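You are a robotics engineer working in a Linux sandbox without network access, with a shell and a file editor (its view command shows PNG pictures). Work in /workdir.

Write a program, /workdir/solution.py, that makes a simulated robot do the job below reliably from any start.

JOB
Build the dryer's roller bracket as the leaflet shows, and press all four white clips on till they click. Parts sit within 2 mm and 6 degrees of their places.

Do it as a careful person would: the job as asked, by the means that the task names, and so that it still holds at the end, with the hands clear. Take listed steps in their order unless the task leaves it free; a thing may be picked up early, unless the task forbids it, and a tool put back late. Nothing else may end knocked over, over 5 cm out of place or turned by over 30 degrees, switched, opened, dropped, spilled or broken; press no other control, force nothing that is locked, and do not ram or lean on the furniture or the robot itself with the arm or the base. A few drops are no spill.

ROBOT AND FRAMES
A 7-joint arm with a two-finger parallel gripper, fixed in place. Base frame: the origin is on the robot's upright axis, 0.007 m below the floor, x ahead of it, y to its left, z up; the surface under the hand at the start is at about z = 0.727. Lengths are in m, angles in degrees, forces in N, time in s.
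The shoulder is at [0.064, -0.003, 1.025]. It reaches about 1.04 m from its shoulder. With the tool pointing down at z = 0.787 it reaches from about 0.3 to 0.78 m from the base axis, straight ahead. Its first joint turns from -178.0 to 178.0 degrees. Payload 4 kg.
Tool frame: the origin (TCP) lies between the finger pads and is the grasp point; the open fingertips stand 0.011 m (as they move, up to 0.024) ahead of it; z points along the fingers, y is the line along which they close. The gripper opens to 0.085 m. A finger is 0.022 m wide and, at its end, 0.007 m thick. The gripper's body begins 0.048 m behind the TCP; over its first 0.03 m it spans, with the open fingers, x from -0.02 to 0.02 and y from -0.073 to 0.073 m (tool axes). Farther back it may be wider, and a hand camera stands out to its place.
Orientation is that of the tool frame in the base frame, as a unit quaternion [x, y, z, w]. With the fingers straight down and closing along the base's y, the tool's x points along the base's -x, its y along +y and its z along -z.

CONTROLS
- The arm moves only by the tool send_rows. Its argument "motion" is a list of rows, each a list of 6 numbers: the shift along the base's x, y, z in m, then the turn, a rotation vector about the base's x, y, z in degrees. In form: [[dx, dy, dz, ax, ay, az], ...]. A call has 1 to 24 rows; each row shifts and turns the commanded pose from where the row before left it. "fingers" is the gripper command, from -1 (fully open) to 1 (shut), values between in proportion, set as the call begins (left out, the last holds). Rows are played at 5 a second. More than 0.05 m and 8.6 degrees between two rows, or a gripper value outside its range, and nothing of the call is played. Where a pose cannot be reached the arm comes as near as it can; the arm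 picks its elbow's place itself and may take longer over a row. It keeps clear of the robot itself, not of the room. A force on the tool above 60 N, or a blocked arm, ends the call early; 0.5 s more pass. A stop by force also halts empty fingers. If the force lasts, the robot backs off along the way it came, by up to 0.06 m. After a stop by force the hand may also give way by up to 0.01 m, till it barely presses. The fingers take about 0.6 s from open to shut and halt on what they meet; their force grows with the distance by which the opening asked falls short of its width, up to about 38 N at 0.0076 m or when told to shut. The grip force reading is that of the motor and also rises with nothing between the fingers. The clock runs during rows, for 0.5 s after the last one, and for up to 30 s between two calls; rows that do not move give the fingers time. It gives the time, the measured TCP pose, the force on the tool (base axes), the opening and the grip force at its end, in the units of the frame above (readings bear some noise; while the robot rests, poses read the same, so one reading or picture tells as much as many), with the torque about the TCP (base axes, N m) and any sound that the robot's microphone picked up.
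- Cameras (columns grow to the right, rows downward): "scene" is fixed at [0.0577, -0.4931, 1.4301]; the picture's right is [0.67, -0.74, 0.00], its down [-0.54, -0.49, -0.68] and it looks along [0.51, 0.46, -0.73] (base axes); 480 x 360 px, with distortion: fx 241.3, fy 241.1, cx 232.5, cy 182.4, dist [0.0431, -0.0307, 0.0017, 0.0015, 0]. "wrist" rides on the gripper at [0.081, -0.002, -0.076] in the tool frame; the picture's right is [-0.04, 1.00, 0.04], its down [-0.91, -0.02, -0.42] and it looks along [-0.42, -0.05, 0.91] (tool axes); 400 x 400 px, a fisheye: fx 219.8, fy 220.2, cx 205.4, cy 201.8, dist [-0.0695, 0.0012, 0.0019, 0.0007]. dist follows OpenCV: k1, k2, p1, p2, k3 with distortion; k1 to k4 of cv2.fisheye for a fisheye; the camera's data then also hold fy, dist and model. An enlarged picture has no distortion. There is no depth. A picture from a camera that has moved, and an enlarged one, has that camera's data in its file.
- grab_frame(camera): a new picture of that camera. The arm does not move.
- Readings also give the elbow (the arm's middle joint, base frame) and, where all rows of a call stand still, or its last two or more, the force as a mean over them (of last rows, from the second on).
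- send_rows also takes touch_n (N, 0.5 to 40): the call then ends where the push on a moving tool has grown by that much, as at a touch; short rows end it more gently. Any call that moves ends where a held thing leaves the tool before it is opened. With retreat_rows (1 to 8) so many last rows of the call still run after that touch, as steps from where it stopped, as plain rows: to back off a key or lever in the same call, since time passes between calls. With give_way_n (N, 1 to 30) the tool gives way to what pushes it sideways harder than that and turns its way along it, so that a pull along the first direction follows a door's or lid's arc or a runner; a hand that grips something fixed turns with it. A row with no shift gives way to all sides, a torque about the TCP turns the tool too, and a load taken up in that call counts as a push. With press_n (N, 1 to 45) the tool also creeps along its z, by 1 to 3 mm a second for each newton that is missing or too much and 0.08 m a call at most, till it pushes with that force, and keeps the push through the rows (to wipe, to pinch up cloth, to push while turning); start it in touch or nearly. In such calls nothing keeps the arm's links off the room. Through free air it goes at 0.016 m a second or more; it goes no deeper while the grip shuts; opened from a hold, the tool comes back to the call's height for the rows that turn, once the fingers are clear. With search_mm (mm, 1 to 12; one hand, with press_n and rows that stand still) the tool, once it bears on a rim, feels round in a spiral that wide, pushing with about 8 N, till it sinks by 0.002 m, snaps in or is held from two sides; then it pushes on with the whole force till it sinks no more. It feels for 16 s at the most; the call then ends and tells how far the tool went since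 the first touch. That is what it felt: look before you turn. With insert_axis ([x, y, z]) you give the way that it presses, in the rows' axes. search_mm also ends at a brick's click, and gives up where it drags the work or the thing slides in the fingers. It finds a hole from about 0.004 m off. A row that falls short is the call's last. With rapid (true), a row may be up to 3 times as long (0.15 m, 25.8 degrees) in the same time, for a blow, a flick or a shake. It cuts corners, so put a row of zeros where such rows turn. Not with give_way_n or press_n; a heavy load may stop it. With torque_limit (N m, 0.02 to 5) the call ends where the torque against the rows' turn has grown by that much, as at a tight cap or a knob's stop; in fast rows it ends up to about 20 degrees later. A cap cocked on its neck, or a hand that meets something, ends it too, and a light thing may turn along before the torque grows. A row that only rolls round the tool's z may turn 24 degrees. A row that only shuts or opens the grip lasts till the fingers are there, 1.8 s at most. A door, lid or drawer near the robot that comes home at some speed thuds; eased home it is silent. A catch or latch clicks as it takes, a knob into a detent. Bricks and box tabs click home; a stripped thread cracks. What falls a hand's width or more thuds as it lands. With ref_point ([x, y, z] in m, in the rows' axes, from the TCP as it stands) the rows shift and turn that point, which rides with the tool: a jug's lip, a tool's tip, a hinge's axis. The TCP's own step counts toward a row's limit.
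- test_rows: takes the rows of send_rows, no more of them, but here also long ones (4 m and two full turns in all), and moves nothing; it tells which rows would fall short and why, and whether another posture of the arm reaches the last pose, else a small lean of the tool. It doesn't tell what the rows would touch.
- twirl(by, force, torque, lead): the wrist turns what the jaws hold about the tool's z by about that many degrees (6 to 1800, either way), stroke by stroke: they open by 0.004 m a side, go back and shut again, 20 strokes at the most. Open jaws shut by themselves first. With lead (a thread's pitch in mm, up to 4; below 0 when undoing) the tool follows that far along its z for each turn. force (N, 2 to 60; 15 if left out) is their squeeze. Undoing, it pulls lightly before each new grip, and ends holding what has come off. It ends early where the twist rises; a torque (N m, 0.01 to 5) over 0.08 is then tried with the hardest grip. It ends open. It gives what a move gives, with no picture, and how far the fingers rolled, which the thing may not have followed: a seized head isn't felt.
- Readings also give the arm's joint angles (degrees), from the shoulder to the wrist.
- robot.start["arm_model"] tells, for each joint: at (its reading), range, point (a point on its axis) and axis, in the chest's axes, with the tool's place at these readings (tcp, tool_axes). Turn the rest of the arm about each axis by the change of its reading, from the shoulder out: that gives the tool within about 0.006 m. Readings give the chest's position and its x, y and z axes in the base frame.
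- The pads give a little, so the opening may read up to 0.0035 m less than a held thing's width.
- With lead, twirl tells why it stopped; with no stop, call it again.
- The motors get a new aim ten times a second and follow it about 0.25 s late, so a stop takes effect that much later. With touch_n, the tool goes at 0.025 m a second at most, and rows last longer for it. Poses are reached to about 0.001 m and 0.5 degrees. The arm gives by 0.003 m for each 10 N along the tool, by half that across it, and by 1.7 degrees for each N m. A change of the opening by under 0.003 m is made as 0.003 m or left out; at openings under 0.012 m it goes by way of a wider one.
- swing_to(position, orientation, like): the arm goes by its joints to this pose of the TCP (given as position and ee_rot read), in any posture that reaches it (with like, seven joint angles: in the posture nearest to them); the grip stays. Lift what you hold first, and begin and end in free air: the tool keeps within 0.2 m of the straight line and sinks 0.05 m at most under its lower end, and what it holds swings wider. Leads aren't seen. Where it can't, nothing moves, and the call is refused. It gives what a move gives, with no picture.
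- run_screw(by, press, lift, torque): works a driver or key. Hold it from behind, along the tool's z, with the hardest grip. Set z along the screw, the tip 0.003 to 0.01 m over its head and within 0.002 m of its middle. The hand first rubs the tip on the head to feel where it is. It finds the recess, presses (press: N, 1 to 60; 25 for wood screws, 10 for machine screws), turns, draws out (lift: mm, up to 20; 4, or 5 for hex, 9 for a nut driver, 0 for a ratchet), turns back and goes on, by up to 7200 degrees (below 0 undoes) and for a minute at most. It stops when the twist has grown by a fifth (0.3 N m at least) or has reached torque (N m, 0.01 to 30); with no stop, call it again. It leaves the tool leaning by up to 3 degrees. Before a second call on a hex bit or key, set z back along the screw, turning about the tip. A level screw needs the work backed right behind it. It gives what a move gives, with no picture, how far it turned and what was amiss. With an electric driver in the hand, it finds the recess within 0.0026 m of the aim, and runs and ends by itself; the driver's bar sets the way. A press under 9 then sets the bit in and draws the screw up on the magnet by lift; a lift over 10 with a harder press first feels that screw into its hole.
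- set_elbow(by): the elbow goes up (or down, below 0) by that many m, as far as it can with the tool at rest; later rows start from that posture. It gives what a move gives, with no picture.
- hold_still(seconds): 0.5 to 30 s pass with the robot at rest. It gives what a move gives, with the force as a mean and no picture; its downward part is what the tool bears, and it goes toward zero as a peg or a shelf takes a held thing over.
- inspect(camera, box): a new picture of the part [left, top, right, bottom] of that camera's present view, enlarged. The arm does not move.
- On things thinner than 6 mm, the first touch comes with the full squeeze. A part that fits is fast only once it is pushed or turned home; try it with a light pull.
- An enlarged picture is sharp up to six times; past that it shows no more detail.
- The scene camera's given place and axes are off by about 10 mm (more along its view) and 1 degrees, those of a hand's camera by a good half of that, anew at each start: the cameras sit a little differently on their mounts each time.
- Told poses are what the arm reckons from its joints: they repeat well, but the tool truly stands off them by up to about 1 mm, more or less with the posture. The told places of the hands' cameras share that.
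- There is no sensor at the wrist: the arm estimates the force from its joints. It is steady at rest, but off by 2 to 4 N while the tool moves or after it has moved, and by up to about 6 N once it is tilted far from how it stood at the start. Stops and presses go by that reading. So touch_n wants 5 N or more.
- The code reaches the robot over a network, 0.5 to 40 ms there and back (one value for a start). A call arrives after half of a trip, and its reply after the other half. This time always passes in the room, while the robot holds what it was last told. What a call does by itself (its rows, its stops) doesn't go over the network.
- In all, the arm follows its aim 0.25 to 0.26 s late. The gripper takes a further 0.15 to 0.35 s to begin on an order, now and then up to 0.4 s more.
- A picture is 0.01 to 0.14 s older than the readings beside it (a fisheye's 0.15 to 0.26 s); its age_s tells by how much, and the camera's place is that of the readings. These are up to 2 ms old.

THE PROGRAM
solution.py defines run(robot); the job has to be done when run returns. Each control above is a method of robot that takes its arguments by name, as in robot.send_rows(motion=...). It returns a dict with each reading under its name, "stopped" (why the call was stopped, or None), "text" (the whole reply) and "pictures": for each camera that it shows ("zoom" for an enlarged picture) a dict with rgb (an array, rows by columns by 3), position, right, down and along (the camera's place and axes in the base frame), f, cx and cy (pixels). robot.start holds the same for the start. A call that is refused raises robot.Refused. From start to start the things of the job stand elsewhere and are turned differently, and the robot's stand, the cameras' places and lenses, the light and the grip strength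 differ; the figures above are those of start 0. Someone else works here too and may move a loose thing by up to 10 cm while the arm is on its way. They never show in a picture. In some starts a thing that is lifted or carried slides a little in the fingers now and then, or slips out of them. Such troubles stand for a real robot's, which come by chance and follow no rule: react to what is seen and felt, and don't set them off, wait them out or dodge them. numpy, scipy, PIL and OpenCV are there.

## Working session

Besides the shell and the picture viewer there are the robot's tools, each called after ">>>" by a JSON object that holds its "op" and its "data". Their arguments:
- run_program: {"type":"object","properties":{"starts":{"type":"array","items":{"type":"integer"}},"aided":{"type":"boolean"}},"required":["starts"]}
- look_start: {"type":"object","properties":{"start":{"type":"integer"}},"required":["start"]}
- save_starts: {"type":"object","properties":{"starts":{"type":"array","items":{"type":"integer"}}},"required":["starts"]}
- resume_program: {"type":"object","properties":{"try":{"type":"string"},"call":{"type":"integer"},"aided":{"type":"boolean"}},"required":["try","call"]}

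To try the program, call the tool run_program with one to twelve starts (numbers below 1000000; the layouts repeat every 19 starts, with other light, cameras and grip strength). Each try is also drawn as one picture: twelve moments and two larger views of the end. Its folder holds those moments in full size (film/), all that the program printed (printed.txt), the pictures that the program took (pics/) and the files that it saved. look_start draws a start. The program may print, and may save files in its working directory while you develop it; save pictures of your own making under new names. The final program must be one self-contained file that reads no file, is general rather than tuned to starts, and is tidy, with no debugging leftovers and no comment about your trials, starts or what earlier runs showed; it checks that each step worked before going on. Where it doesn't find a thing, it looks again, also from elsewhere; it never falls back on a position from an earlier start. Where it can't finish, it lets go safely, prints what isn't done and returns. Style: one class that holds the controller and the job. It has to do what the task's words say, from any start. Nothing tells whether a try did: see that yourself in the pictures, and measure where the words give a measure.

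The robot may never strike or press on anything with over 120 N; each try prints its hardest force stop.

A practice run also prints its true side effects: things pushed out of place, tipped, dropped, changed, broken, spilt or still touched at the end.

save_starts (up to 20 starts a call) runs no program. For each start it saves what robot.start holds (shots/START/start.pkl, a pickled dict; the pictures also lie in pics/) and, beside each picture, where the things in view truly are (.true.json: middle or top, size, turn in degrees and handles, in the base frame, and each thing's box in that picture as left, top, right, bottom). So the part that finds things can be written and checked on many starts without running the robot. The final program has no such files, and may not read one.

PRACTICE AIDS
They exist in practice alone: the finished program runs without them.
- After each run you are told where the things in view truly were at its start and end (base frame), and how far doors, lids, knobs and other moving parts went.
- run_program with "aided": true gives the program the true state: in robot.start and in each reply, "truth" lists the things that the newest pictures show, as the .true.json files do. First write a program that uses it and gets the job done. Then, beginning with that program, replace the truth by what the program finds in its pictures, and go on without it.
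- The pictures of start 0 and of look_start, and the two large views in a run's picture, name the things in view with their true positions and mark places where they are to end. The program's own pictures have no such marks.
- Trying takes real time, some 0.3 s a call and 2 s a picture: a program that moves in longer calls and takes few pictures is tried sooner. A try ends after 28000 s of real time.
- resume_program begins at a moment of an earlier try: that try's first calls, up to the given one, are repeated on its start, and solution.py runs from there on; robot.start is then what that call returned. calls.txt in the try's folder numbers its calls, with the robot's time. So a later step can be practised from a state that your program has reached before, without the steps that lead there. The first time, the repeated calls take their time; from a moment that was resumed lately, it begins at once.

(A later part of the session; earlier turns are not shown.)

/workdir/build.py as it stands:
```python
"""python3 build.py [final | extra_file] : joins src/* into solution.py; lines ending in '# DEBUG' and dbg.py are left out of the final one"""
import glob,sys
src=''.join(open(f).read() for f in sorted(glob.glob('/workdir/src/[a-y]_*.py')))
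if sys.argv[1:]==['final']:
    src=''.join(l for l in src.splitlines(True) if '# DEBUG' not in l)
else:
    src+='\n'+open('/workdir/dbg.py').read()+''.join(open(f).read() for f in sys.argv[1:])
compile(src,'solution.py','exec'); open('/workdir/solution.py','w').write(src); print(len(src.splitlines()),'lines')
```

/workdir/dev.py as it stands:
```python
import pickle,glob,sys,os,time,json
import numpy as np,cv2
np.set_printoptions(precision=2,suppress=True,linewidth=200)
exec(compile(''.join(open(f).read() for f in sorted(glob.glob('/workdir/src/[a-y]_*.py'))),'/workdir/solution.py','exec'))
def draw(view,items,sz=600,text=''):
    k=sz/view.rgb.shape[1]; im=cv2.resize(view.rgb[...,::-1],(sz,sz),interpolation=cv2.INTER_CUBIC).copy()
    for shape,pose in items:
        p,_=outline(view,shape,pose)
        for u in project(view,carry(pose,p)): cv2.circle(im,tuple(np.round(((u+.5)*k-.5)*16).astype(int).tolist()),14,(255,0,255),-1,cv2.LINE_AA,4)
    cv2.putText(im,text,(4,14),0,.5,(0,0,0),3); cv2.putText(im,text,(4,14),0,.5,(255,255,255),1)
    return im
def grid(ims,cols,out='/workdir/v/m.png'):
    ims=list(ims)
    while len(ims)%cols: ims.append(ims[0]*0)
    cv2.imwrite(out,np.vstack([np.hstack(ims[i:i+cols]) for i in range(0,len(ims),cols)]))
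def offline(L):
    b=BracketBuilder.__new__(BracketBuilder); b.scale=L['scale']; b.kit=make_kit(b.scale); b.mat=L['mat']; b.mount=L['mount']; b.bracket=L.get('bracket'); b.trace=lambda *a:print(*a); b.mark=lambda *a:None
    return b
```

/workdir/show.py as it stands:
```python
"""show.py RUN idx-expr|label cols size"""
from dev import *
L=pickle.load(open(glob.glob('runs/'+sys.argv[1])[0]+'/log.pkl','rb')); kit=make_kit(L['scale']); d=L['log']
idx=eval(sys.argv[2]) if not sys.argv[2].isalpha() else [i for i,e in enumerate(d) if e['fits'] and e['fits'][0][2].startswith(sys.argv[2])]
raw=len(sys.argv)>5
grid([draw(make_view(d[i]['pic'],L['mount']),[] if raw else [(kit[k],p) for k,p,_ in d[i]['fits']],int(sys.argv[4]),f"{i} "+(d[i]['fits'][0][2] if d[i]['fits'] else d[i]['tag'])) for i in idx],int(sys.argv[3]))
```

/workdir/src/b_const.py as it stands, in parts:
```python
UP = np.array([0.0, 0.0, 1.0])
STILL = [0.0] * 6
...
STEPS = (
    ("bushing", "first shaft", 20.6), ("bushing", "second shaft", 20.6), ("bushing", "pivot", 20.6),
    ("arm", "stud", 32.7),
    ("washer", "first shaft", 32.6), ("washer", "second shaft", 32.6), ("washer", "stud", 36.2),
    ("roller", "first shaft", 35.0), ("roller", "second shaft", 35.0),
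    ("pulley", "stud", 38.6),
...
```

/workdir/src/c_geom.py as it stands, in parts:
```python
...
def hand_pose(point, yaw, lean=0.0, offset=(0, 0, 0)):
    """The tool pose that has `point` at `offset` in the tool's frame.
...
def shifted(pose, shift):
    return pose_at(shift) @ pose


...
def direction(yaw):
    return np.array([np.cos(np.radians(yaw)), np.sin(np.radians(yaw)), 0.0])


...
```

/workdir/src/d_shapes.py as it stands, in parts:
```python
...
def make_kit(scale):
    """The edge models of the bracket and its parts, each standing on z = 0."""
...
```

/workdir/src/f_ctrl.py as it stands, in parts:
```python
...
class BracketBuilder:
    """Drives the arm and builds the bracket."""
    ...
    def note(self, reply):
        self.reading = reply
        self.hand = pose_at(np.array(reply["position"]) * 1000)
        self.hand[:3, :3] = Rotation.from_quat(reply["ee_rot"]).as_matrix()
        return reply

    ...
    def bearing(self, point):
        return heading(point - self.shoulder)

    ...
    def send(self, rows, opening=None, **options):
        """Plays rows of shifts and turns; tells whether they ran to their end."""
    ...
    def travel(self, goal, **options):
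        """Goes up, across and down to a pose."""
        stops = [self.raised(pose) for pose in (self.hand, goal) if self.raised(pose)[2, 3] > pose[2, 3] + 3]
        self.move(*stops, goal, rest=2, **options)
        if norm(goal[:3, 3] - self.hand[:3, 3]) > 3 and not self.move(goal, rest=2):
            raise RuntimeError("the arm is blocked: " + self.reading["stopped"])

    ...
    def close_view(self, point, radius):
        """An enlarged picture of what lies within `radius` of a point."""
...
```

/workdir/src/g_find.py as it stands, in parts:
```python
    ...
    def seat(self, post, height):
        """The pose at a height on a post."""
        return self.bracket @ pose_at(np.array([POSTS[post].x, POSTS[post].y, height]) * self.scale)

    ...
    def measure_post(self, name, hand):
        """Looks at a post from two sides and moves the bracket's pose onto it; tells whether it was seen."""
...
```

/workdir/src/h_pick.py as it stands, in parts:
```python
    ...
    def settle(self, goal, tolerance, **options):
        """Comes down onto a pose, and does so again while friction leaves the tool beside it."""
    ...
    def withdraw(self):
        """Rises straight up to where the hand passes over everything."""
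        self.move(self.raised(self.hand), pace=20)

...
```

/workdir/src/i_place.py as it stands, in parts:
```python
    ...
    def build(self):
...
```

```bash
cd /workdir && cut -d']' -f2- runs/010_start0/log.txt | grep -v -e checkpoint -e examine | sed 's/  */ /g; s/\[ /[/g' | cut -c1-110; grep push_clip runs/010_start0/moves.txt | head -7 | cut -c1-330
```

```text
 calibration [-1.99 4.6 -7. 0.27 0.22 0.12 535.63 292.47 748.56 0.98] 9 0.19
 mat 773.0 284.0 scale 322.24 322.37
 bracket [694.76 145.3 738.38] -92.07 [0.45 0.69 0.31 0.68 0.33 0.62]
 loose a88 w97 w96 w95 b95 r95 w94 p94 b90 b88 r88 w86 c73 c72 c68 c68
 ===== ('bushing', 'first shaft', 20.6)
 hover bushing 0.93 [-0. 0. -0.78] [-0.2 0.1 -0. ]
 grip cost 0.01 gap 8 lean 0.0 slack 189.95
 closed -0.21 33.5
 post first shaft 0.83 [-0.34 0.31 1.14] [0. 0. 0.]
 free bushing 0.83 [-0.33 -0.15 -0.82] [-0.9 -2.3 -0. ]
 held bushing 0.76 [0.36 -0.01 -0.01] [-0.3 -2.7 -0. ]
 lowered True [0.1 0.5 -0.08] [-0.3, -1.4, 0.8]
 seated bushing 0.96 [-0. 0.01 -0.3 ] [-0.4 0.2 0. ]
 ===== ('bushing', 'second shaft', 20.6)
 hover bushing 0.88 [-0.05 0.22 0.24] [-0.3 0. -0. ]
 grip cost 0.01 gap 8 lean 0.0 slack 215.3
 closed -0.21 33.6
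 post second shaft 0.9 [-0.11 0.13 -0.38] [0. 0. 0.]
 free bushing 0.92 [-0.61 0.1 -1.09] [-0.5 0.2 0. ]
 held bushing 0.89 [0.27 0.29 -0.01] [0.2 -0.2 0. ]
 lowered True [-0.2 0.14 -0.03] [0.2, -1.6, 0.4]
 seated bushing 0.85 [-0. -0.02 0.56] [1.2 0.2 0. ]
 ===== ('bushing', 'pivot', 20.6)
 hover bushing 0.94 [-0.06 0.08 -0.34] [-0. 0.3 -0. ]
 grip cost 0.36 gap 8 lean 5.0 slack 44.35
 closed -0.21 35.4
 post pivot 0.79 [0.01 -0.21 0.28] [0. 0. 0.]
 free bushing 0.87 [-0.45 0.1 -0.79] [-0.3 -2.7 -0. ]
 held bushing 0.86 [0.1 0.19 -0.01] [-0.1 -2.9 -0. ]
 lowered True [-0.27 0.24 -0.24] [-0.1, -0.6, 1.4]
 seated bushing 0.96 [-0. -0.02 -0.48] [0.7 0.1 0. ]
 ===== ('arm', 'stud', 32.7)
 hover arm 0.86 [-0.39 -0.28 0.49] [0.2 0.1 -0. ]
 grip cost 3.05 gap 8 lean 0.0 slack 221.27
 closed -0.52 37.0
 post stop pin 0.48 [0.31 0. 0.6 ] [0. 0. 0.]
 post pivot 0.75 [-0.12 -0.71 0.27] [0. 0. 0.]
 free arm 0.82 [-0.34 0.62 -1.23] [0.4 1.7 0.4]
 held arm 0.8 [-0.08 0.84 -0.01] [0.8 3.3 -0. ]
 lowered True [0.47 0.28 1.4 ] [-0.7, 0.1, 1.0]
 seated arm 0.52 [-0. -0. 2.58] [1. 0.4 -0.9]
 ===== ('washer', 'first shaft', 32.6)
 hover washer 0.8 [0.09 0.1 -0.02] [1. -3.5 0. ]
 grip cost 0.01 gap 8 lean 0.0 slack 257.34
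 closed -0.88 30.8
 post first shaft 0.81 [-1.33 0.94 -1.16] [0. 0. 0.]
 free washer 0.81 [-0.21 -0.07 -0.74] [-2.7 3.4 0. ]
 held washer 0.81 [0.35 -0.05 -0.01] [-2.5 2.5 0. ]
 lowered True [0.16 -0.17 -0.14] [0.5, -2.1, 0.5]
 seated washer 0.92 [0. -0.03 -0.86] [0.4 -0. -0. ]
 ===== ('washer', 'second shaft', 32.6)
 hover washer 0.96 [-0.03 0.06 0.92] [0. -0.7 0. ]
 grip cost 0.01 gap 8 lean 0.0 slack 96.44
 closed -0.88 37.5
 post second shaft 0.89 [2.07 -0.2 -0.21] [0. 0. 0.]
 free washer 0.79 [-0.62 -0.13 -0.2 ] [0.8 0.1 -0. ]
 held washer 0.78 [-0.46 -0.12 0. ] [0.8 -0.1 0. ]
 lowered False [0.5 0.02 22.16] [0.2, -0.9, 0.4]
 seated washer 0.14 [0. 0. -3.42] [-0.1 0.8 0. ]
 ===== ('washer', 'stud', 36.2)
 hover washer 0.82 [0.01 0.34 0.72] [0. -0.5 0. ]
 grip cost 0.0 gap 8 lean 0.0 slack 174.33
 closed -0.88 30.2
 post stud 0.43 [1.71 -0.61 0.34] [0. 0. 0.]
 free washer 0.81 [-0.27 -0.1 -0.61] [-1. -0. -0.]
 held washer 0.79 [0.2 -0.08 -0. ] [-0.9 -0.6 -0. ]
 lowered True [-0.28 0.49 1.53] [0.5, -0.2, 2.4]
 seated washer 0.34 [-0. 0.02 1.28] [-3.8 -0.5 0. ]
 ===== ('roller', 'first shaft', 35.0)
 hover roller 0.68 [0.83 0.79 0.23] [0.3 0.2 0. ]
 grip cost 0.1 gap 8 lean 0.0 slack 96.54
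 closed -1.06 30.8
 post first shaft 0.8 [-3.13 2.2 -0.27] [0. 0. 0.]
 free roller 0.91 [0.16 0.12 0.17] [-0.2 0.1 -0. ]
 held roller 0.9 [0. 0.1 0.01] [-0.2 0.2 -0. ]
 lowered True [-0.58 -0.09 -0.56] [0.1, -0.6, -1.8]
 seated roller 0.86 [0.02 -0. -0.7 ] [-0. 0.4 0. ]
 ===== ('roller', 'second shaft', 35.0)
 hover roller 0.89 [-0.11 -0.23 0.03] [0. 0.4 -0. ]
 grip cost 0.34 gap 8 lean 0.0 slack 158.23
 closed -1.06 30.3
 post second shaft 0.89 [1.86 -0.43 -0.78] [0. 0. 0.]
 free roller 0.93 [-0.31 -0.04 -0.51] [-0.3 0.1 -0. ]
 held roller 0.88 [0.17 0.03 -0.02] [-0.2 -0.3 -0. ]
 lowered True [0.58 -0.01 0.26] [0.4, -0.4, 0.8]
 seated roller 0.88 [0.01 -0.01 0.31] [-0.1 0.2 -0. ]
 ===== ('pulley', 'stud', 38.6)
 hover pulley 0.68 [0.14 0.41 0.67] [0.3 1.8 -0. ]
 grip cost 0.02 gap 8 lean 0.0 slack 263.43
 closed -0.97 37.1
 post stud 0.62 [1.15 0.14 0.29] [0. 0. 0.]
 free pulley 0.84 [0.85 -0.1 0.59] [-0.5 -0.9 -0. ]
 held pulley 0.77 [0.18 -0.18 0. ] [-0.6 -0.4 -0. ]
 lowered True [0.4 -0.21 4.11] [-1.3, -0.8, 5.7]
 seated pulley 0.71 [0. -0.01 2.93] [4.6 5.2 -0. ]
 ===== ('washer', 'first shaft', 57.0)
 hover washer 0.75 [0.01 0.44 -0.59] [0.1 -0.1 0. ]
 grip cost 0.02 gap 8 lean 0.0 slack 137.34
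 closed -0.48 34.2
 post first shaft 0.74 [-2.33 1.23 0.18] [0. 0. 0.]
 free washer 0.77 [-0.18 0.03 -0.17] [0.1 0. 0. ]
 held washer 0.78 [-0.05 0.04 -0. ] [0.1 -0.2 0. ]
 lowered True [-0.19 0.03 0.63] [0.2, -0.4, -0.5]
 seated washer 0.85 [-0. 0.01 0.21] [0.5 0.1 0. ]
 ===== ('washer', 'second shaft', 57.0)
 hover washer 0.84 [-0.01 0.26 -0.16] [-0.2 -0.6 -0. ]
 grip cost 0.01 gap 8 lean 0.0 slack 247.3
 closed -0.48 30.9
 post second shaft 0.78 [1.61 -0.11 -0.06] [0. 0. 0.]
 free washer 0.82 [-0.67 -0.01 -0.39] [-0.7 0.2 0. ]
 held washer 0.81 [-0.36 -0. 0. ] [-0.7 -0.2 0. ]
 lowered True [-0.04 -0.22 0.26] [0.4, -0.8, -0.6]
 seated washer 0.55 [-0. 0.01 0.3 ] [-2.1 -0.2 -0. ]
 ===== ('clip', 'first shaft', 60.7)
 hover clip 0.73 [0. 0.16 0.31] [-0.1 0. -0.1]
 grip cost 0.49 gap 8 lean 0.0 slack 178.64
 closed -0.09 32.6
 post first shaft 0.66 [-1.86 0.95 0.74] [0. 0. 0.]
 free clip 0.72 [-0.15 -0.07 -0.24] [-1.5 -0.1 0.1]
 held clip 0.72 [0.05 -0.04 -0. ] [-1.4 -0.3 0. ]
 press 6 [1.09 0.4 0.68] [-0.7, -0.5, 5.8] 25.5
 press 15 [1.09 0.4 0.58] [-5.1, -2.3, 15.9] 25.5
 press 30 [1.69 1. -1.32] [-10.4, -5.9, 30.2] 25.5
 press 45 [2.29 1.1 -2.22] [-15.9, -9.1, 45.4] 25.5
 seated clip 0.72 [0. -0.01 -0.71] [1.3 0.7 0.5]
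 ===== ('clip', 'second shaft', 60.7)
 hover clip 0.7 [0.01 0.3 -0.4 ] [-0.2 0.1 -0.1]
 grip cost 0.14 gap 8 lean 0.0 slack 48.92
 closed -0.09 35.3
 post second shaft 0.7 [2.29 -0.94 -0.06] [0. 0. 0.]
 free clip 0.71 [-0.21 0.04 -0.09] [-0.5 -0.2 -0.5]
 held clip 0.72 [-0.13 0.05 0. ] [-0.6 -0.3 -0.5]
 press 6 [0.11 -0. 0.46] [-1.8, -1.0, 6.6] 25.5
 press 15 [0.31 0.1 0.36] [-6.0, -1.2, 15.3] 25.5
 press 30 [0.51 0.1 -0.14] [-11.1, -0.8, 30.0] 25.5
 press 45 [0.71 0.3 -2.44] [-17.6, -1.3, 44.2] 25.5
 seated clip 0.78 [0. -0.01 0.31] [0.1 -0.1 -1.7]
 ===== ('clip', 'pivot', 36.9)
 hover clip 0.74 [0.02 0.12 -0.11] [-0.3 -0.2 -0. ]
 grip cost 0.28 gap 8 lean 0.0 slack 225.83
 closed -0.09 34.2
 post pivot 0.77 [-0.77 0.4 -0.76] [0. 0. 0.]
 free clip 0.72 [-0.14 0.08 -0.88] [-0.1 -0. -0.2]
 held clip 0.72 [0.6 0.14 -0.01] [-0.1 -0.6 -0. ]
 press 6 [0.78 0.49 5.14] [0.5, -0.5, 5.6] 25.5
 press 15 [1.08 0.69 5.04] [-3.1, -1.8, 14.4] 25.5
 press 30 [1.28 0.69 4.94] [-8.9, -4.5, 29.4] 25.5
 press 45 [1.28 0.69 4.64] [-14.1, -5.8, 44.1] 25.5
 seated clip 0.82 [0. -0.02 3.51] [4.5 3.3 -0.6]
 ===== ('clip', 'stud', 59.6)
 hover clip 0.63 [0. 0.38 -0.32] [-0.3 -0.1 -0.1]
 grip cost 0.07 gap 8 lean 0.0 slack 55.9
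 closed -0.09 34.0
 post stud 0.63 [2.94 -4.21 0.73] [0. 0. 0.]
 free clip 0.75 [-0.53 -0.01 -0.25] [-0.3 -0.3 -1. ]
 held clip 0.74 [-0.3 0.01 0. ] [-0.4 -0.5 -0.9]
 press 6 [-0.07 0.65 3.72] [-3.0, -1.2, 5.9] 25.5
 press 15 [0.03 0.65 3.22] [-5.7, -2.0, 14.2] 25.5
 press 30 [0.43 0.55 2.82] [-10.1, -2.5, 30.0] 25.5
 press 45 [0.63 0.55 2.82] [-15.6, -3.7, 44.1] 25.5
 seated clip 0.52 [-0. 0.02 1.51] [-5.7 1.7 0.6]
396 push_clip<put_on<mount_part< 8 [0. 0. 0.] {'press_n': 6, 'insert_axis': [0, 0, -1]} [697.8 267.7 823.7] F [-0.7, -0.5, 5.8] op 25.5 32.1 [23 66  3 36 -4 78  7] 
397 push_clip<put_on<mount_part< 8 [0. 0. 0.] {'press_n': 15, 'insert_axis': [0, 0, -1]} [697.8 267.7 823.6] F [-5.1, -2.3, 15.9] op 25.5 32.0 [23 66  3 36 -4 78  6] 
398 push_clip<put_on<mount_part< 8 [0. 0. 0.] {'press_n': 30, 'insert_axis': [0, 0, -1]} [698.4 268.3 821.7] F [-10.4, -5.9, 30.2] op 25.5 31.6 [23 66  3 37 -4 77  6] 
399 push_clip<put_on<mount_part< 8 [0. 0. 0.] {'press_n': 45, 'insert_axis': [0, 0, -1]} [699.  268.4 820.8] F [-15.9, -9.1, 45.4] op 25.5 31.2 [23 66  3 37 -4 77  6] 
400 push_clip<put_on<mount_part< 8 [0. 0. 0.] {'press_n': 1, 'insert_axis': [0, 0, -1]} [698.7 268.2 821.4] F [4.5, -0.3, -0.1] op 25.5 30.7 [23 66  3 36 -4 78  6] 
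401 push_clip<put_on<mount_part< 3 [0. 0. 0.] {'fingers': 0.18602160846982074} [698.7 268.2 821.5] F [0.5, -1.7, -0.6] op 35.3 0.1 [23 66  3 36 -4 78  6] 
422 push_clip<put_on<mount_part< 8 [0. 0. 0.] {'press_n': 6, 'insert_axis': [0, 0, -1]} [688.6  29.4 823.4] F [-1.8, -1.0, 6.6] op 25.5 35.0 [ 3 55  2 60 -2 65 27] 
```

```bash
cd /workdir && python3 show.py 010_start0 seated 6 320; grep -v "\] $" runs/010_start0/moves.txt | cut -c1-400 | head; grep -n "arm" runs/010_start0/log.txt | cut -c1-40
```

```text
217 put_on<mount_part<build 7 [  0.     0.   -24.56] {'touch_n': 8} [690.6  26.9 818. ] F [0.2, -0.9, 0.4] op 25.5 36.7 [  8  56  13  60 -11  66   1] ["stopped in row 3: the force on the tool changed by as much as was asked; the commanded pose now lies on the row's line, as far along as the tool got"]
38:[135 207s p38] ===== ('arm', 'stud', 
39:[137 210s p39] examine arm 0.85 [542.
40:[139 215s p40] hover arm 0.86 [-0.39 
45:[155 234s p46] free arm 0.82 [-0.34  
46:[155 234s p46] held arm 0.8 [-0.08  0
48:[167 248s p47] seated arm 0.52 [-0.  
```

View /workdir/v/m.png

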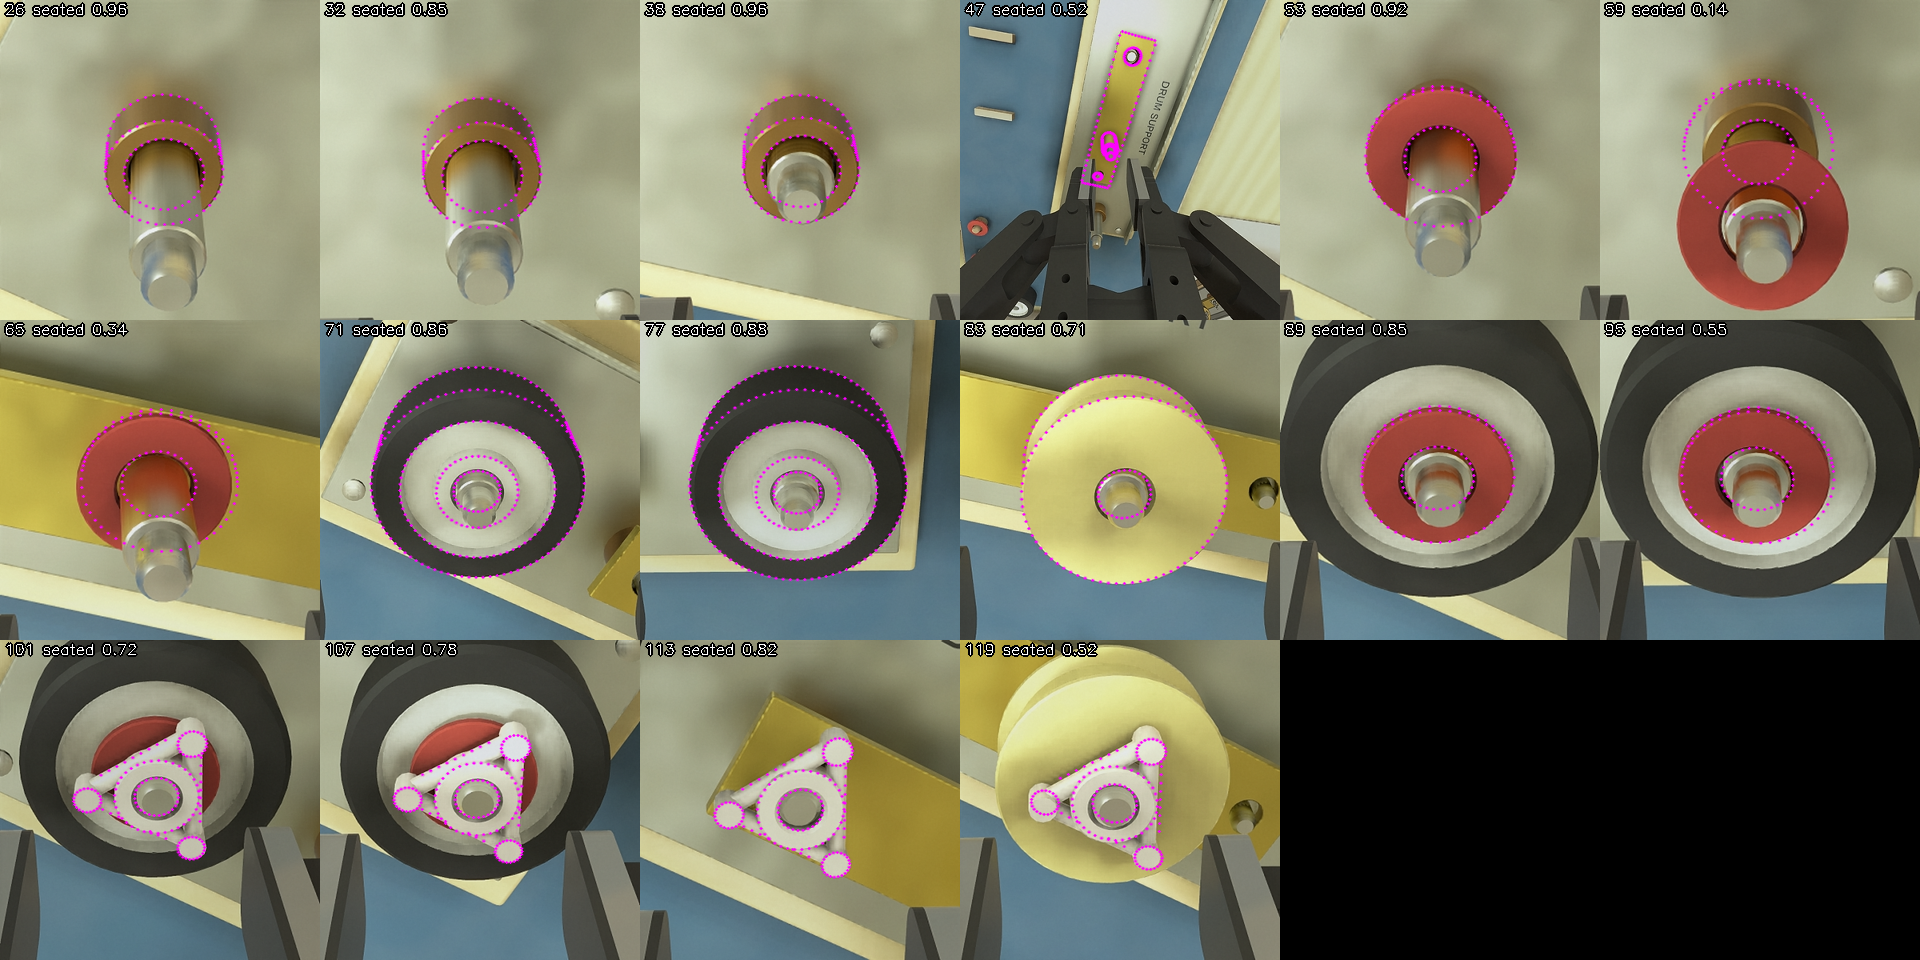

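```bash
cd /workdir && cat > res.py <<'E'
"""res.py RUN CALL [body.py]: builds a solution that resumes with the state of the last checkpoint at or before CALL"""
import sys,pickle,glob,base64,zlib,os
S=pickle.load(open(glob.glob('runs/'+sys.argv[1])[0]+'/log.pkl','rb'))['states']
k=max(c for c in S if c<=int(sys.argv[2])); print('checkpoints',list(S),'using',k)
body=open(sys.argv[3]).read() if len(sys.argv)>3 else 'def job(b):\n    b.assemble()\n'
open('x_res.py','w').write(f'''
import base64, zlib
STATE = {base64.b64encode(zlib.compress(pickle.dumps(S[k])))!r}
{body}
def _build(b):
    vars(b).update(pickle.loads(zlib.decompress(base64.b64decode(STATE)))); b.kit = make_kit(b.scale); job(b)
BracketBuilder.build = _build
''')
os.system('python3 build.py x_res.py')
E
cat > body.py <<'E'
def job(b):
    b.withdraw()
    post='first shaft'; b.done.append(STEPS[12])
    p=b.seat(post,66.3)[:3,3]; goal=hand_pose(p,b.bearing(p),0,(0,0,24))
    b.send([STILL]*3,opening=11)
    b.measure_post(post,goal)
    p=b.seat(post,66.3)[:3,3]; goal=hand_pose(p,b.bearing(p),0,(0,0,24))
    def side():
        b.travel(shifted(goal,25*UP-130*direction(b.bearing(p)))); b.close_view(p,20)
    side()
    b.travel(shifted(goal,15*UP)); b.settle(shifted(goal,6*UP),0.3)
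    for force in (6,15,22,30,38,45):
        r=b.send([STILL]*8,press_n=force,give_way_n=4)
        print(force,(b.hand-goal)[:3,3],b.reading['ft_force'],[k for k in b.reading if 'sound' in k or 'hear' in k])
    b.withdraw(); side()
E
python3 res.py 010_start0 401 body.py
```

```text
1191 lines
checkpoints [80, 108, 135, 167, 192, 221, 247, 276, 300, 323, 350, 378, 404, 430, 462, 489] using 378
```

>>> {"op": "resume_program", "data": {"try": "010_start0", "call": 401}}

```text
start 0: the program crashed; ended at 539 s after 0 calls; force stops 0; side effects: the hand isn't clear of dr low0; picture: runs/011_start0/film.png
truly, at the start (base frame, m): dryer roller bracket middle [0.695, 0.145, 0.773], turned -92.0 degrees; bronze bushing middle [0.458, 0.371, 0.733], turned -18.0 degrees; red fiber washer middle [0.535, 0.36, 0.75], turned 86.0 degrees; black drum roller middle [0.457, 0.5, 0.738], turned -71.0 degrees; red fiber washer middle [0.534, 0.426, 0.75], turned -88.0 degrees; bronze bushing middle [0.576, 0.04, 0.745], turned -29.0 degrees; red fiber washer middle [0.543, -0.048, 0.75], turned 85.0 degrees; black drum roller middle [0.6, -0.198, 0.75], turned -72.0 degrees; red fiber washer middle [0.543, -0.112, 0.75], turned 94.0 degrees; bronze bushing middle [0.594, 0.478, 0.745], turned 43.0 degrees; idler arm middle [0.547, 0.15, 0.765], turned 103.0 degrees; red fiber washer middle [0.536, 0.292, 0.75], turned -72.0 degrees; yellow idler pulley middle [0.466, 0.237, 0.737], turned 70.0 degrees; white retaining clip middle [0.601, 0.425, 0.75], turned -73.0 degrees; white retaining clip middle [0.61, -0.106, 0.75], turned -82.0 degrees; white retaining clip middle [0.529, 0.491, 0.75], turned -83.0 degrees
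truly, at the end (base frame, m): dryer roller bracket middle [0.695, 0.146, 0.773], turned -92.0 degrees; red fiber washer middle [0.699, 0.265, 0.796], turned 68.0 degrees; black drum roller middle [0.699, 0.265, 0.785], turned -73.0 degrees; bronze bushing middle [0.69, 0.026, 0.765], turned -19.0 degrees; red fiber washer middle [0.691, 0.027, 0.796], turned 82.0 degrees; black drum roller middle [0.691, 0.026, 0.785], turned -14.0 degrees; bronze bushing middle [0.685, 0.197, 0.765], turned 10.0 degrees; idler arm middle [0.686, 0.143, 0.791], turned -93.0 degrees; yellow idler pulley middle [0.685, 0.125, 0.789], turned 57.0 degrees; white retaining clip middle [0.601, 0.425, 0.75], turned -73.0 degrees; white retaining clip middle [0.703, 0.265, 0.803], turned -91.0 degrees; white retaining clip middle [0.529, 0.491, 0.75], turned -83.0 degrees; white retaining clip middle [0.54, -0.179, 0.75], turned -104.0 degrees; dryer parts board middle [0.651, 0.159, 0.741], turned -89.0 degrees; white guest towel middle [1.075, 0.237, 0.847], its own corners [[1.056, 0.285, 0.724], [1.069, 0.098, 0.823], [1.093, 0.144, 0.734], [1.077, 0.362, 0.742]], 17% lying open
Traceback (most recent call last):
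  File "solution.py", line 1166, in run
    b = BracketBuilder(Spy(robot))
  File "solution.py", line 571, in __init__
    self.lens = make_view(robot.start["pictures"]["wrist"], self.mount)
                          ~~~~~~~~~~~~~~~~~~~~~~~^^^^^^^^^
KeyError: 'wrist'
```

```bash
cd /workdir && python3 - <<'E'
s=open('res.py').read()
s=s.replace("BracketBuilder.build = _build\n","def _init(b, robot): b.robot = robot; b.note(robot.start)\nBracketBuilder.build = _build; BracketBuilder.__init__ = _init\n")
open('res.py','w').write(s)
E
python3 res.py 010_start0 401 body.py
```

```text
1192 lines
checkpoints [80, 108, 135, 167, 192, 221, 247, 276, 300, 323, 350, 378, 404, 430, 462, 489] using 378
```

>>> {"op": "resume_program", "data": {"try": "010_start0", "call": 401}}

```text
start 0: the program ran to its end; ended at 569 s after 22 calls; force stops 0; side effects: none; picture: runs/012_start0/film.png
truly, at the start (base frame, m): dryer roller bracket middle [0.695, 0.145, 0.773], turned -92.0 degrees; bronze bushing middle [0.458, 0.371, 0.733], turned -18.0 degrees; red fiber washer middle [0.535, 0.36, 0.75], turned 86.0 degrees; black drum roller middle [0.457, 0.5, 0.738], turned -71.0 degrees; red fiber washer middle [0.534, 0.426, 0.75], turned -88.0 degrees; bronze bushing middle [0.576, 0.04, 0.745], turned -29.0 degrees; red fiber washer middle [0.543, -0.048, 0.75], turned 85.0 degrees; black drum roller middle [0.6, -0.198, 0.75], turned -72.0 degrees; red fiber washer middle [0.543, -0.112, 0.75], turned 94.0 degrees; bronze bushing middle [0.594, 0.478, 0.745], turned 43.0 degrees; idler arm middle [0.547, 0.15, 0.765], turned 103.0 degrees; red fiber washer middle [0.536, 0.292, 0.75], turned -72.0 degrees; yellow idler pulley middle [0.466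, 0.237, 0.737], turned 70.0 degrees; white retaining clip middle [0.601, 0.425, 0.75], turned -73.0 degrees; white retaining clip middle [0.61, -0.106, 0.75], turned -82.0 degrees; white retaining clip middle [0.529, 0.491, 0.75], turned -83.0 degrees
truly, at the end (base frame, m): dryer roller bracket middle [0.695, 0.146, 0.773], turned -92.0 degrees; red fiber washer middle [0.699, 0.265, 0.796], turned 68.0 degrees; black drum roller middle [0.699, 0.265, 0.785], turned -73.0 degrees; red fiber washer middle [0.691, 0.027, 0.796], turned 82.0 degrees; black drum roller middle [0.691, 0.026, 0.785], turned -14.0 degrees; bronze bushing middle [0.686, 0.197, 0.765], turned 10.0 degrees; idler arm middle [0.686, 0.143, 0.791], turned -93.0 degrees; yellow idler pulley middle [0.686, 0.126, 0.789], turned 57.0 degrees; white retaining clip middle [0.601, 0.425, 0.75], turned -73.0 degrees; white retaining clip middle [0.703, 0.265, 0.802], turned -91.0 degrees; white retaining clip middle [0.529, 0.491, 0.75], turned -83.0 degrees; white retaining clip middle [0.54, -0.178, 0.75], turned -104.0 degrees; dryer parts board middle [0.651, 0.159, 0.741], turned -89.0 degrees
6 [-0.18 -0.03  2.55] [-2.1, -2.3, 6.2] []
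15 [-0.18 -0.13  2.45] [-4.0, -3.0, 14.9] []
22 [-0.28 -0.13  2.25] [-3.4, -2.9, 20.8] []
30 [-0.58 -0.13  1.75] [-5.2, -3.0, 29.4] []
38 [-0.68  0.37  1.05] [-4.5, -2.6, 37.5] ['heard']
45 [-0.48  0.17 -1.15] [-1.6, -2.0, 41.9] []
built 569
```

```bash
cd /workdir && grep -v "\] $" runs/012_start0/moves.txt | cut -c1-500; cat runs/012_start0/log.txt; python3 show.py 012_start0 "[0,2,3]" 3 500 raw
```

```text
17 job<_build<<module> 8 [0. 0. 0.] {'press_n': 38, 'give_way_n': 4} [697.9 264.8 828.2] F [-4.5, -2.6, 37.5] op 11.5 2.1 [24 64  4 39 -3 76  1] ['heard: snap']
20 travel<side<job 7 [-117.62  -48.91   23.65]  [660.7 248.9 836. ] F [1.0, -1.9, -1.9] op 10.5 0.1 [24 58  3 51 -2 72  1] ['stopped in row 3: the held thing left the tool; the commanded pose is now the measured one']
[6 544s p1] post first shaft 0.68 [-1.38  0.38 -0.23] [0. 0. 0.]
```

View /workdir/v/m.png

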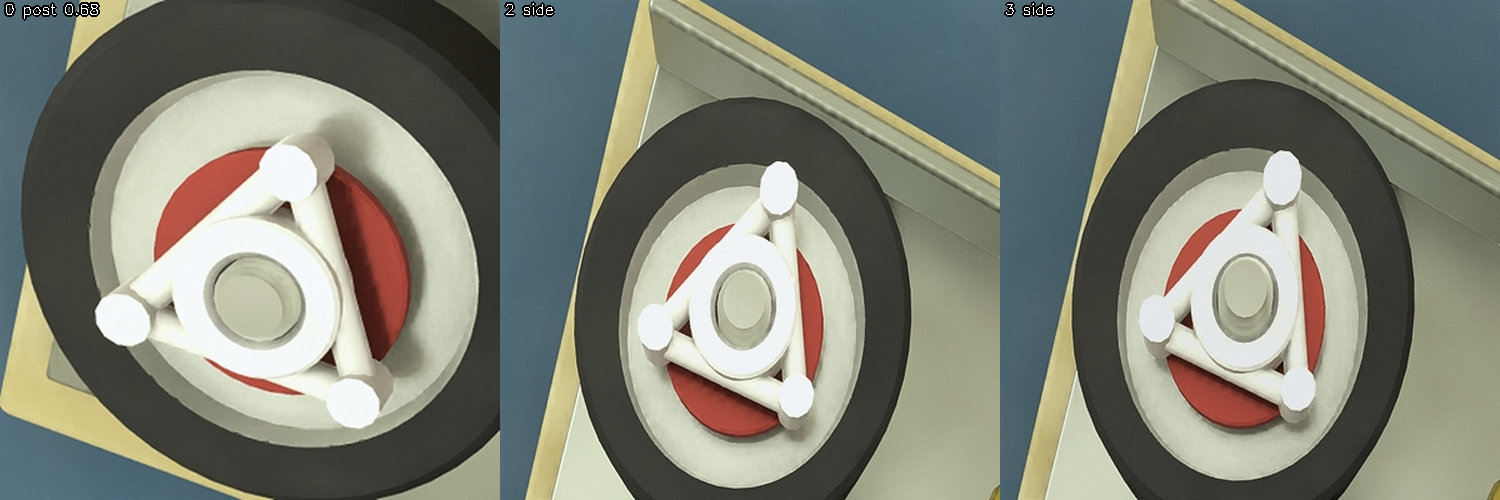

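```bash
cd /workdir && sed -n '156,166p;210,219p' runs/010_start0/moves.txt | sed 's/  */ /g; s/<[a-z_<]* / /' | cut -c1-130; python3 show.py 010_start0 "[40,45,46,50,58,59,62,63]" 4 480 raw
```

```text
215 settle 5 [-0.3 -0.22 0.26] [689.6 26.9 821. ] F [0.8, -0.9, -1.1] op 25.5 38.1 [ 8 56 13 60 -11 66 2] 
216 settle 4 [ 0.5 -0.02 -0.14] [690.5 27.1 820.4] F [0.3, -0.9, -0.8] op 25.5 37.6 [ 8 56 13 60 -11 66 1] 
217 put_on 7 [ 0. 0. -24.56] {'touch_n': 8} [690.6 26.9 818. ] F [0.2, -0.9, 0.4] op 25.5 36.7 [ 8 56 13 60 -11 66 1] ["stopped in
218 put_on 3 [0. 0. 0.] {'fingers': 0.1676334043279023} [690.5 26.9 818. ] F [1.1, -1.7, 0.0] op 35.7 0.1 [ 8 56 13 60 -11 65 1] 
219 withdraw 3 [ 0. 0. 32.84] [690.5 26.7 851.1] F [0.3, 0.1, -1.4] op 35.7 0.0 [ 8 54 13 59 -11 69 1] 
220 height_over_seat 1 [0. 0. 0.] [690.5 26.8 851. ] F [0.4, 0.1, -1.4] op 35.7 0.1 [ 8 54 13 58 -11 69 1] 
222 travel 11 [-222.04 222.84 -0.2 ] [468. 250.3 850.9] F [-0.6, -0.3, 0.4] op 35.7 0.1 [34 35 4 96 -3 49 1] 
224 travel 7 [ 67.54 41.97 -58.03] {'fingers': 0.002927521974961156} [536. 292.2 792.5] F [0.5, -0.3, -0.9] op 42.3 0.1 [33 49 3 8
226 take 2 [ -0.64 0.35 -14.91] [534.8 292.8 778. ] F [0.4, -0.4, -0.2] op 42.3 0.0 [33 50 3 82 -3 48 1] 
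227 settle 3 [ 0.56 -0.25 -8.81] {'touch_n': 8} [535.1 291.6 769. ] F [0.9, -0.2, -0.3] op 42.3 0.2 [33 51 3 82 -3 47 1] 
228 settle 5 [0.26 0.95 0.19] [535.9 293.6 769.2] F [0.5, -1.1, 0.4] op 42.3 0.1 [33 51 3 81 -3 48 1] 
284 take 3 [ 0. 0. 12.] [ 600.3 -197.2 775.9] F [0.2, -0.3, -2.2] op 55.6 30.1 [ -8 53 23 78 -23 53 -24] 
285 withdraw 5 [ 0. 0. 74.96] [ 600.1 -197.3 850.3] F [0.2, -0.2, -2.1] op 55.6 30.2 [ -7 47 25 75 -20 62 -26] 
286 travel 9 [ 46.08 172.68 0.56] [646.6 -24.7 850.8] F [-0.1, -0.6, -1.2] op 55.6 30.0 [ 3 47 10 72 -9 61 6] 
288 travel 5 [ 3.67 100. 0.06] [650.4 75.9 850.7] F [-0.1, -1.1, -0.9] op 55.6 31.3 [12 49 10 69 -8 63 -4] 
290 travel 5 [ 39.68 -49.67 -5.7 ] [689.6 25.5 845.5] F [0.6, -0.7, -1.3] op 55.6 30.4 [ 6 53 10 60 -9 67 0] 
292 settle 4 [ 0.42 0.61 -12.2 ] [689.9 26. 832.6] F [0.0, -1.2, -0.7] op 55.6 30.3 [ 6 54 10 60 -9 66 1] 
293 settle 5 [0.12 0.11 0.7 ] [690.3 26.1 833.3] F [0.6, -0.9, -1.5] op 55.6 30.3 [ 6 55 10 59 -9 67 0] 
294 settle 3 [-0.28 0.01 -8.99] {'touch_n': 8} [689.8 26.3 824.6] F [1.2, -0.9, -0.4] op 55.6 30.3 [ 6 55 10 60 -9 66 1] 
295 settle 4 [ 0.22 -0.19 -0.29] [690.1 26.1 824.1] F [0.6, -1.6, -1.7] op 55.6 29.8 [ 6 55 10 61 -9 65 1] 
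296 put_on 8 [ 0. 0. -26.26] {'touch_n': 8} [690.6 26.1 798.1] F [0.4, -0.4, 0.8] op 55.6 30.0 [ 6 57 9 62 -9 62 1] 
```

View /workdir/v/m.png

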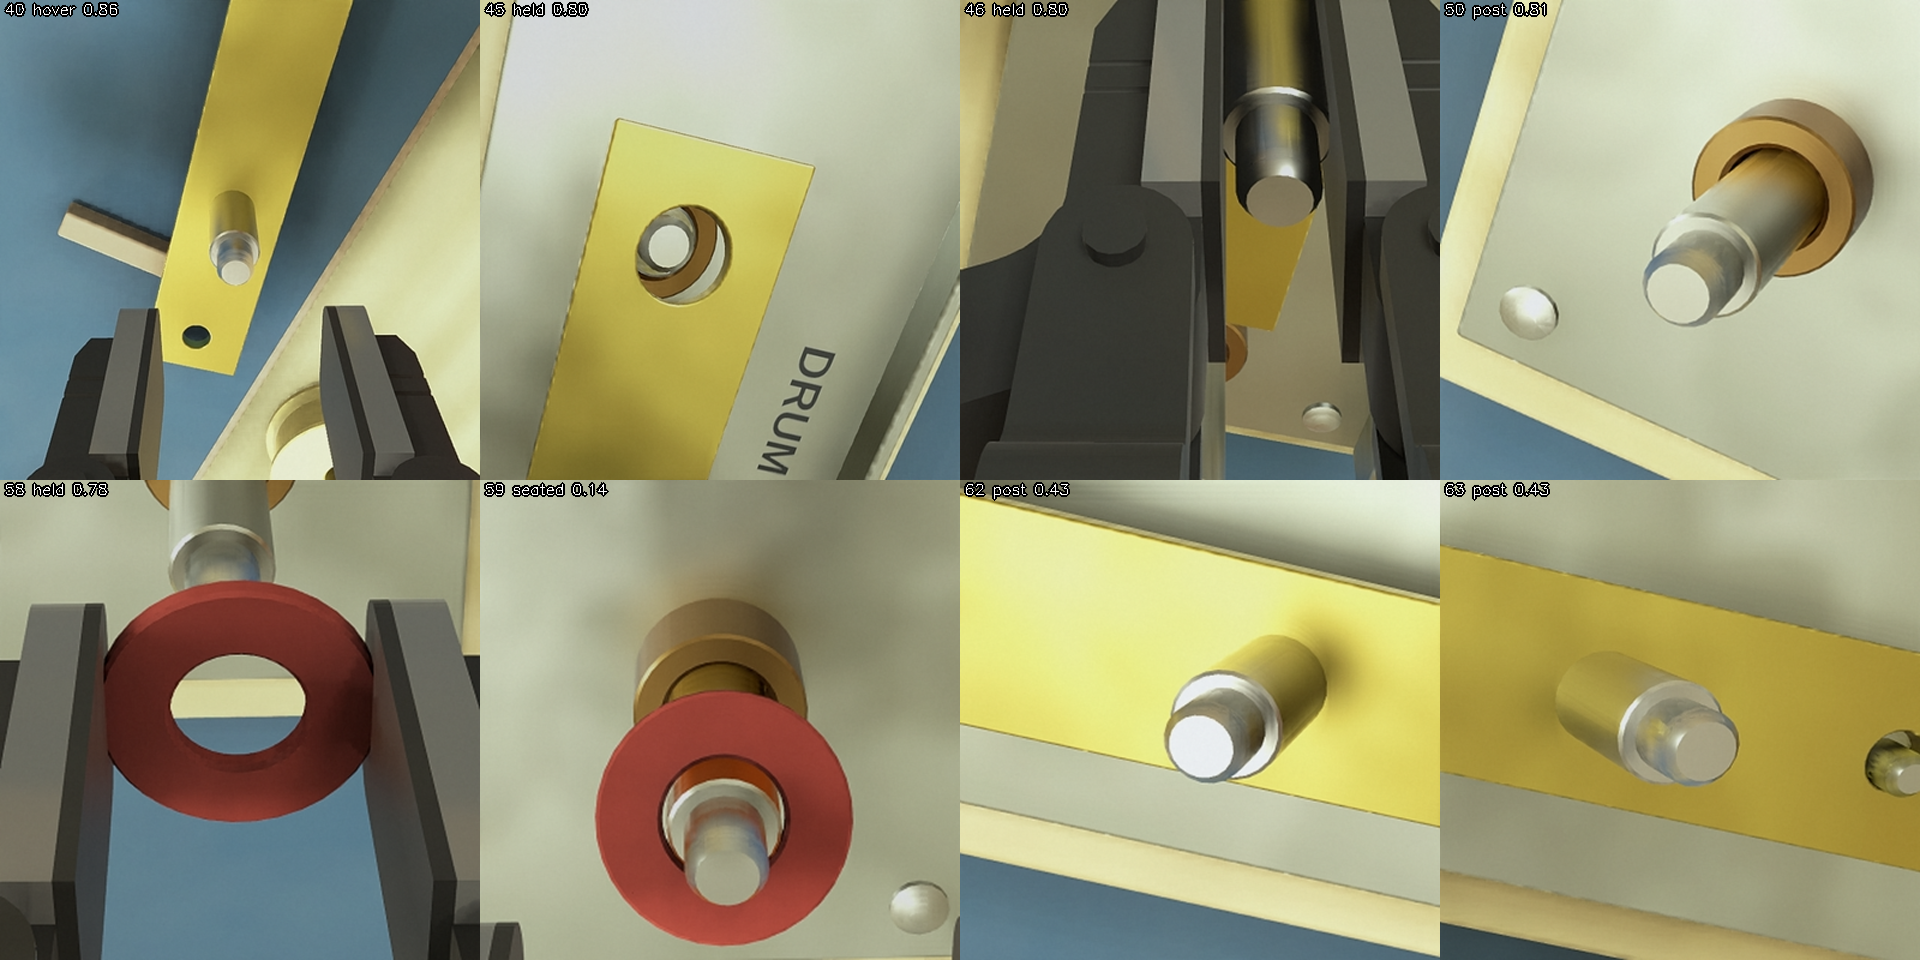

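```bash
cd /workdir && cat > aim0.py <<'E'
import re,sys,numpy as np
np.set_printoptions(precision=1,suppress=True)
prev=None;seq=[]
for l in open(sys.argv[1]+'/moves.txt'):
    a=re.findall(r'\[([^\]]*)\]',re.sub(r'\{.*?\}','',l)); d=np.array(a[0].split(),float); p=np.array(a[1].split(),float); w=l.split()
    if w[1].startswith(('settle','put_on')) and abs(d).max()>0:
        b=np.arctan2(p[1],p[0]-60); R=np.array([[np.cos(b),np.sin(b),0],[-np.sin(b),np.cos(b),0],[0,0,1]])
        c=R@d; g=R@(p-prev)
        seq.append(f"({c[0]:.1f},{c[1]:.1f},{c[2]:.0f}>{g[0]:.1f},{g[1]:.1f},{g[2]-c[2]:+.1f})")
    elif seq:
        if len(seq)>3: print(w[0],''.join(seq).replace('0.','.'))
        seq=[]
    prev=p
E
python3 aim0.py runs/010_start0; python3 -c "
import pickle;p=pickle.load(open('runs/010_start0/log.pkl','rb'))['log'][50]['pic'];print({k:v for k,v in p.items() if k!='rgb'})"; head -c 600 runs/010_start0/calls.txt
```

```text
60 (-.1,.5,-19>-.1,.6,-.7)(-.0,-.1,1>.8,.2,+.4)(-.9,-.3,-0>-1.6,-.3,-.1)(.8,-.0,0>1.0,-.2,+.7)(-.2,.2,-1>-.2,.3,-1.0)(-.0,-.1,1>-.1,.2,+.3)
77 (1.2,.2,-11>1.4,.2,-.1)(-.2,-.0,-9>-.7,-.3,-.0)(.4,.3,0>.8,.4,+.1)(-.4,-.2,-0>-.0,-.5,+.5)(-.4,.4,-0>-1.1,.5,+.1)(.7,-.1,-0>1.1,.3,-.3)(-.4,-.4,0>-.4,-.1,+.1)(.0,.0,-41>.3,.1,-.1)
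105 (-1.0,.4,-11>-1.5,.6,+1.1)(.5,-.2,-1>.7,.2,-.2)(-.2,-.3,-9>-.3,-.7,-.7)(.1,.4,1>.6,.3,+.8)(-.5,.1,-1>-1.0,-.1,-.3)(.5,.1,0>.7,.9,-.2)(-.2,-.7,0>-.4,-.9,+.1)(.2,.2,-0>.3,-.0,+.2)(.0,.0,-41>-.3,.3,-.0)
132 (1.0,.7,-12>.9,1.1,-.6)(.2,-.4,1>.2,-.8,-.0)(-.0,.4,-9>-.0,.9,-.1)(-.0,-.6,0>-.2,.2,+.7)(.2,-.7,-1>.6,-1.8,-.2)(-.4,1.0,0>-.9,1.0,-.0)(.5,.0,0>.4,.2,-.2)(.0,.0,-17>-.1,.1,-.2)
164 (.8,-1.2,-12>1.0,-.5,+.2)(-.2,-.7,-9>-.2,-1.4,-.4)(-.0,.7,0>.0,1.7,+.4)(-.1,-1.0,-0>-.1,-1.6,-.1)(.1,.6,0>.3,.9,-.5)(-.2,-.2,0>-.6,-.4,+1.0)(.4,.2,-1>.5,.1,-.6)(.0,.0,-5>.4,.2,+1.4)
189 (-1.5,-.9,-13>-2.0,-1.0,-.5)(.5,.1,-9>.9,-.0,-.5)(-.3,.1,0>-.1,-.1,-.2)(-.2,.2,0>-.2,.4,+.2)(.0,.0,-24>.0,-.4,-.1)
218 (.1,.9,-11>-.1,.8,+.6)(.2,.1,-1>-.2,.0,-.2)(.4,.1,-9>.9,.3,-.2)(-.5,-.2,0>-.2,.1,+.2)(-.3,-.3,-0>-.7,-.8,+.2)(.4,.5,-0>.7,.7,-.3)(-.3,-.2,0>-.8,-.2,+.1)(.5,-.0,-0>.9,.2,-.5)(.0,.0,-25>.1,-.2,+22.2)
244 (.0,.7,-12>-.7,1.6,-.4)(.7,-.9,0>1.6,-.6,+.2)(-.9,-.2,-0>-1.2,-.6,-.3)(.4,.3,-9>.3,.1,-.1)(.0,.0,-20>-.2,.7,+1.5)
273 (-.2,.2,-12>-.2,-.2,-.5)(.0,.4,-8>-.2,1.1,+1.1)(.2,-.7,-1>.7,-1.3,-1.2)(-.4,.6,1>-.2,1.2,+.3)(-.3,-.6,-0>-.5,-.5,+.4)(.3,-.0,-0>.3,-1.0,+.2)(-.0,1.0,-0>.2,1.7,-.5)(.0,.0,-26>-.8,-.5,-.6)
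297 (.4,.6,-12>.3,.5,-.7)(.1,.1,1>.4,.1,-.0)(-.3,.0,-9>-.5,.2,+.3)(.2,-.2,-0>.3,-.2,-.2)(.0,.0,-26>.5,-.0,+.3)
347 (-.5,.8,-12>-1.1,1.2,+.2)(.6,-.4,-9>.1,-.2,-.0)(.4,-.2,0>.9,-.6,-.0)(-.5,.4,0>-.4,.9,-.3)(-.1,-.5,0>-.3,-1.1,+.4)(.2,.5,-0>.4,.9,-.6)(-.2,-.4,1>-.4,-.4,+.2)(.0,.0,-1>.0,.1,+.6)
360 (.7,.2,-8>1.2,.6,+.8)(-.5,-.4,-1>-1.1,-.9,+.5)(.6,.5,-1>1.2,.8,-.6)(-.6,-.3,1>-1.3,-.5,+.1)
375 (.2,-.2,-12>.6,-.1,-.1)(-.4,-.1,-9>-.2,.0,-.7)(-.2,-.1,1>.1,-.2,+.2)(-.3,.1,-0>-.7,.4,+.0)(.4,-.3,-0>.4,-.4,+.2)(.0,.0,-1>-.0,-.1,+.3)
454 (.1,.2,-12>.6,.4,-.1)(-.5,-.3,0>-.4,-.7,+.1)(-.0,.4,-0>-.5,1.0,-.0)(.5,-.6,0>.4,-.8,+.2)(.1,.3,-0>.4,-.0,-.1)(-.3,.3,0>-.5,.6,-.1)
{'position': array([0.7599, 0.2381, 0.9249]), 'right': array([ 0.4227, -0.9055, -0.0376]), 'down': array([-0.8134, -0.3973,  0.4248]), 'along': array([-0.3995, -0.149 , -0.9045]), 'f': 1117.8, 'cx': 566.4, 'cy': 366.0, 'age_s': 0.213}
1 1.3 s send_rows
2 8.6 s swing_to
3 9.3 s send_rows
4 9.3 s grab_frame
5 10.8 s swing_to
6 11.5 s send_rows
7 11.5 s grab_frame
8 13.9 s send_rows
9 13.9 s inspect
10 15.5 s send_rows
11 15.5 s inspect
12 20.5 s swing_to
13 21.2 s send_rows
14 21.2 s inspect
15 31.6 s swing_to
16 32.3 s send_rows
17 32.3 s inspect
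18 38.6 s swing_to
19 39.3 s send_rows
20 39.3 s inspect
21 40.9 s send_rows
22 40.9 s inspect
23 42.6 s send_rows
24 42.6 s inspect
25 44.5 s send_rows
26 44.5 s inspect
27 47.2 s send_rows
28 47.2 s inspect
29 50.0 s send_rows
30 50.0 s inspect
31 52.1 s send_rows
32 52.1 s inspec
```

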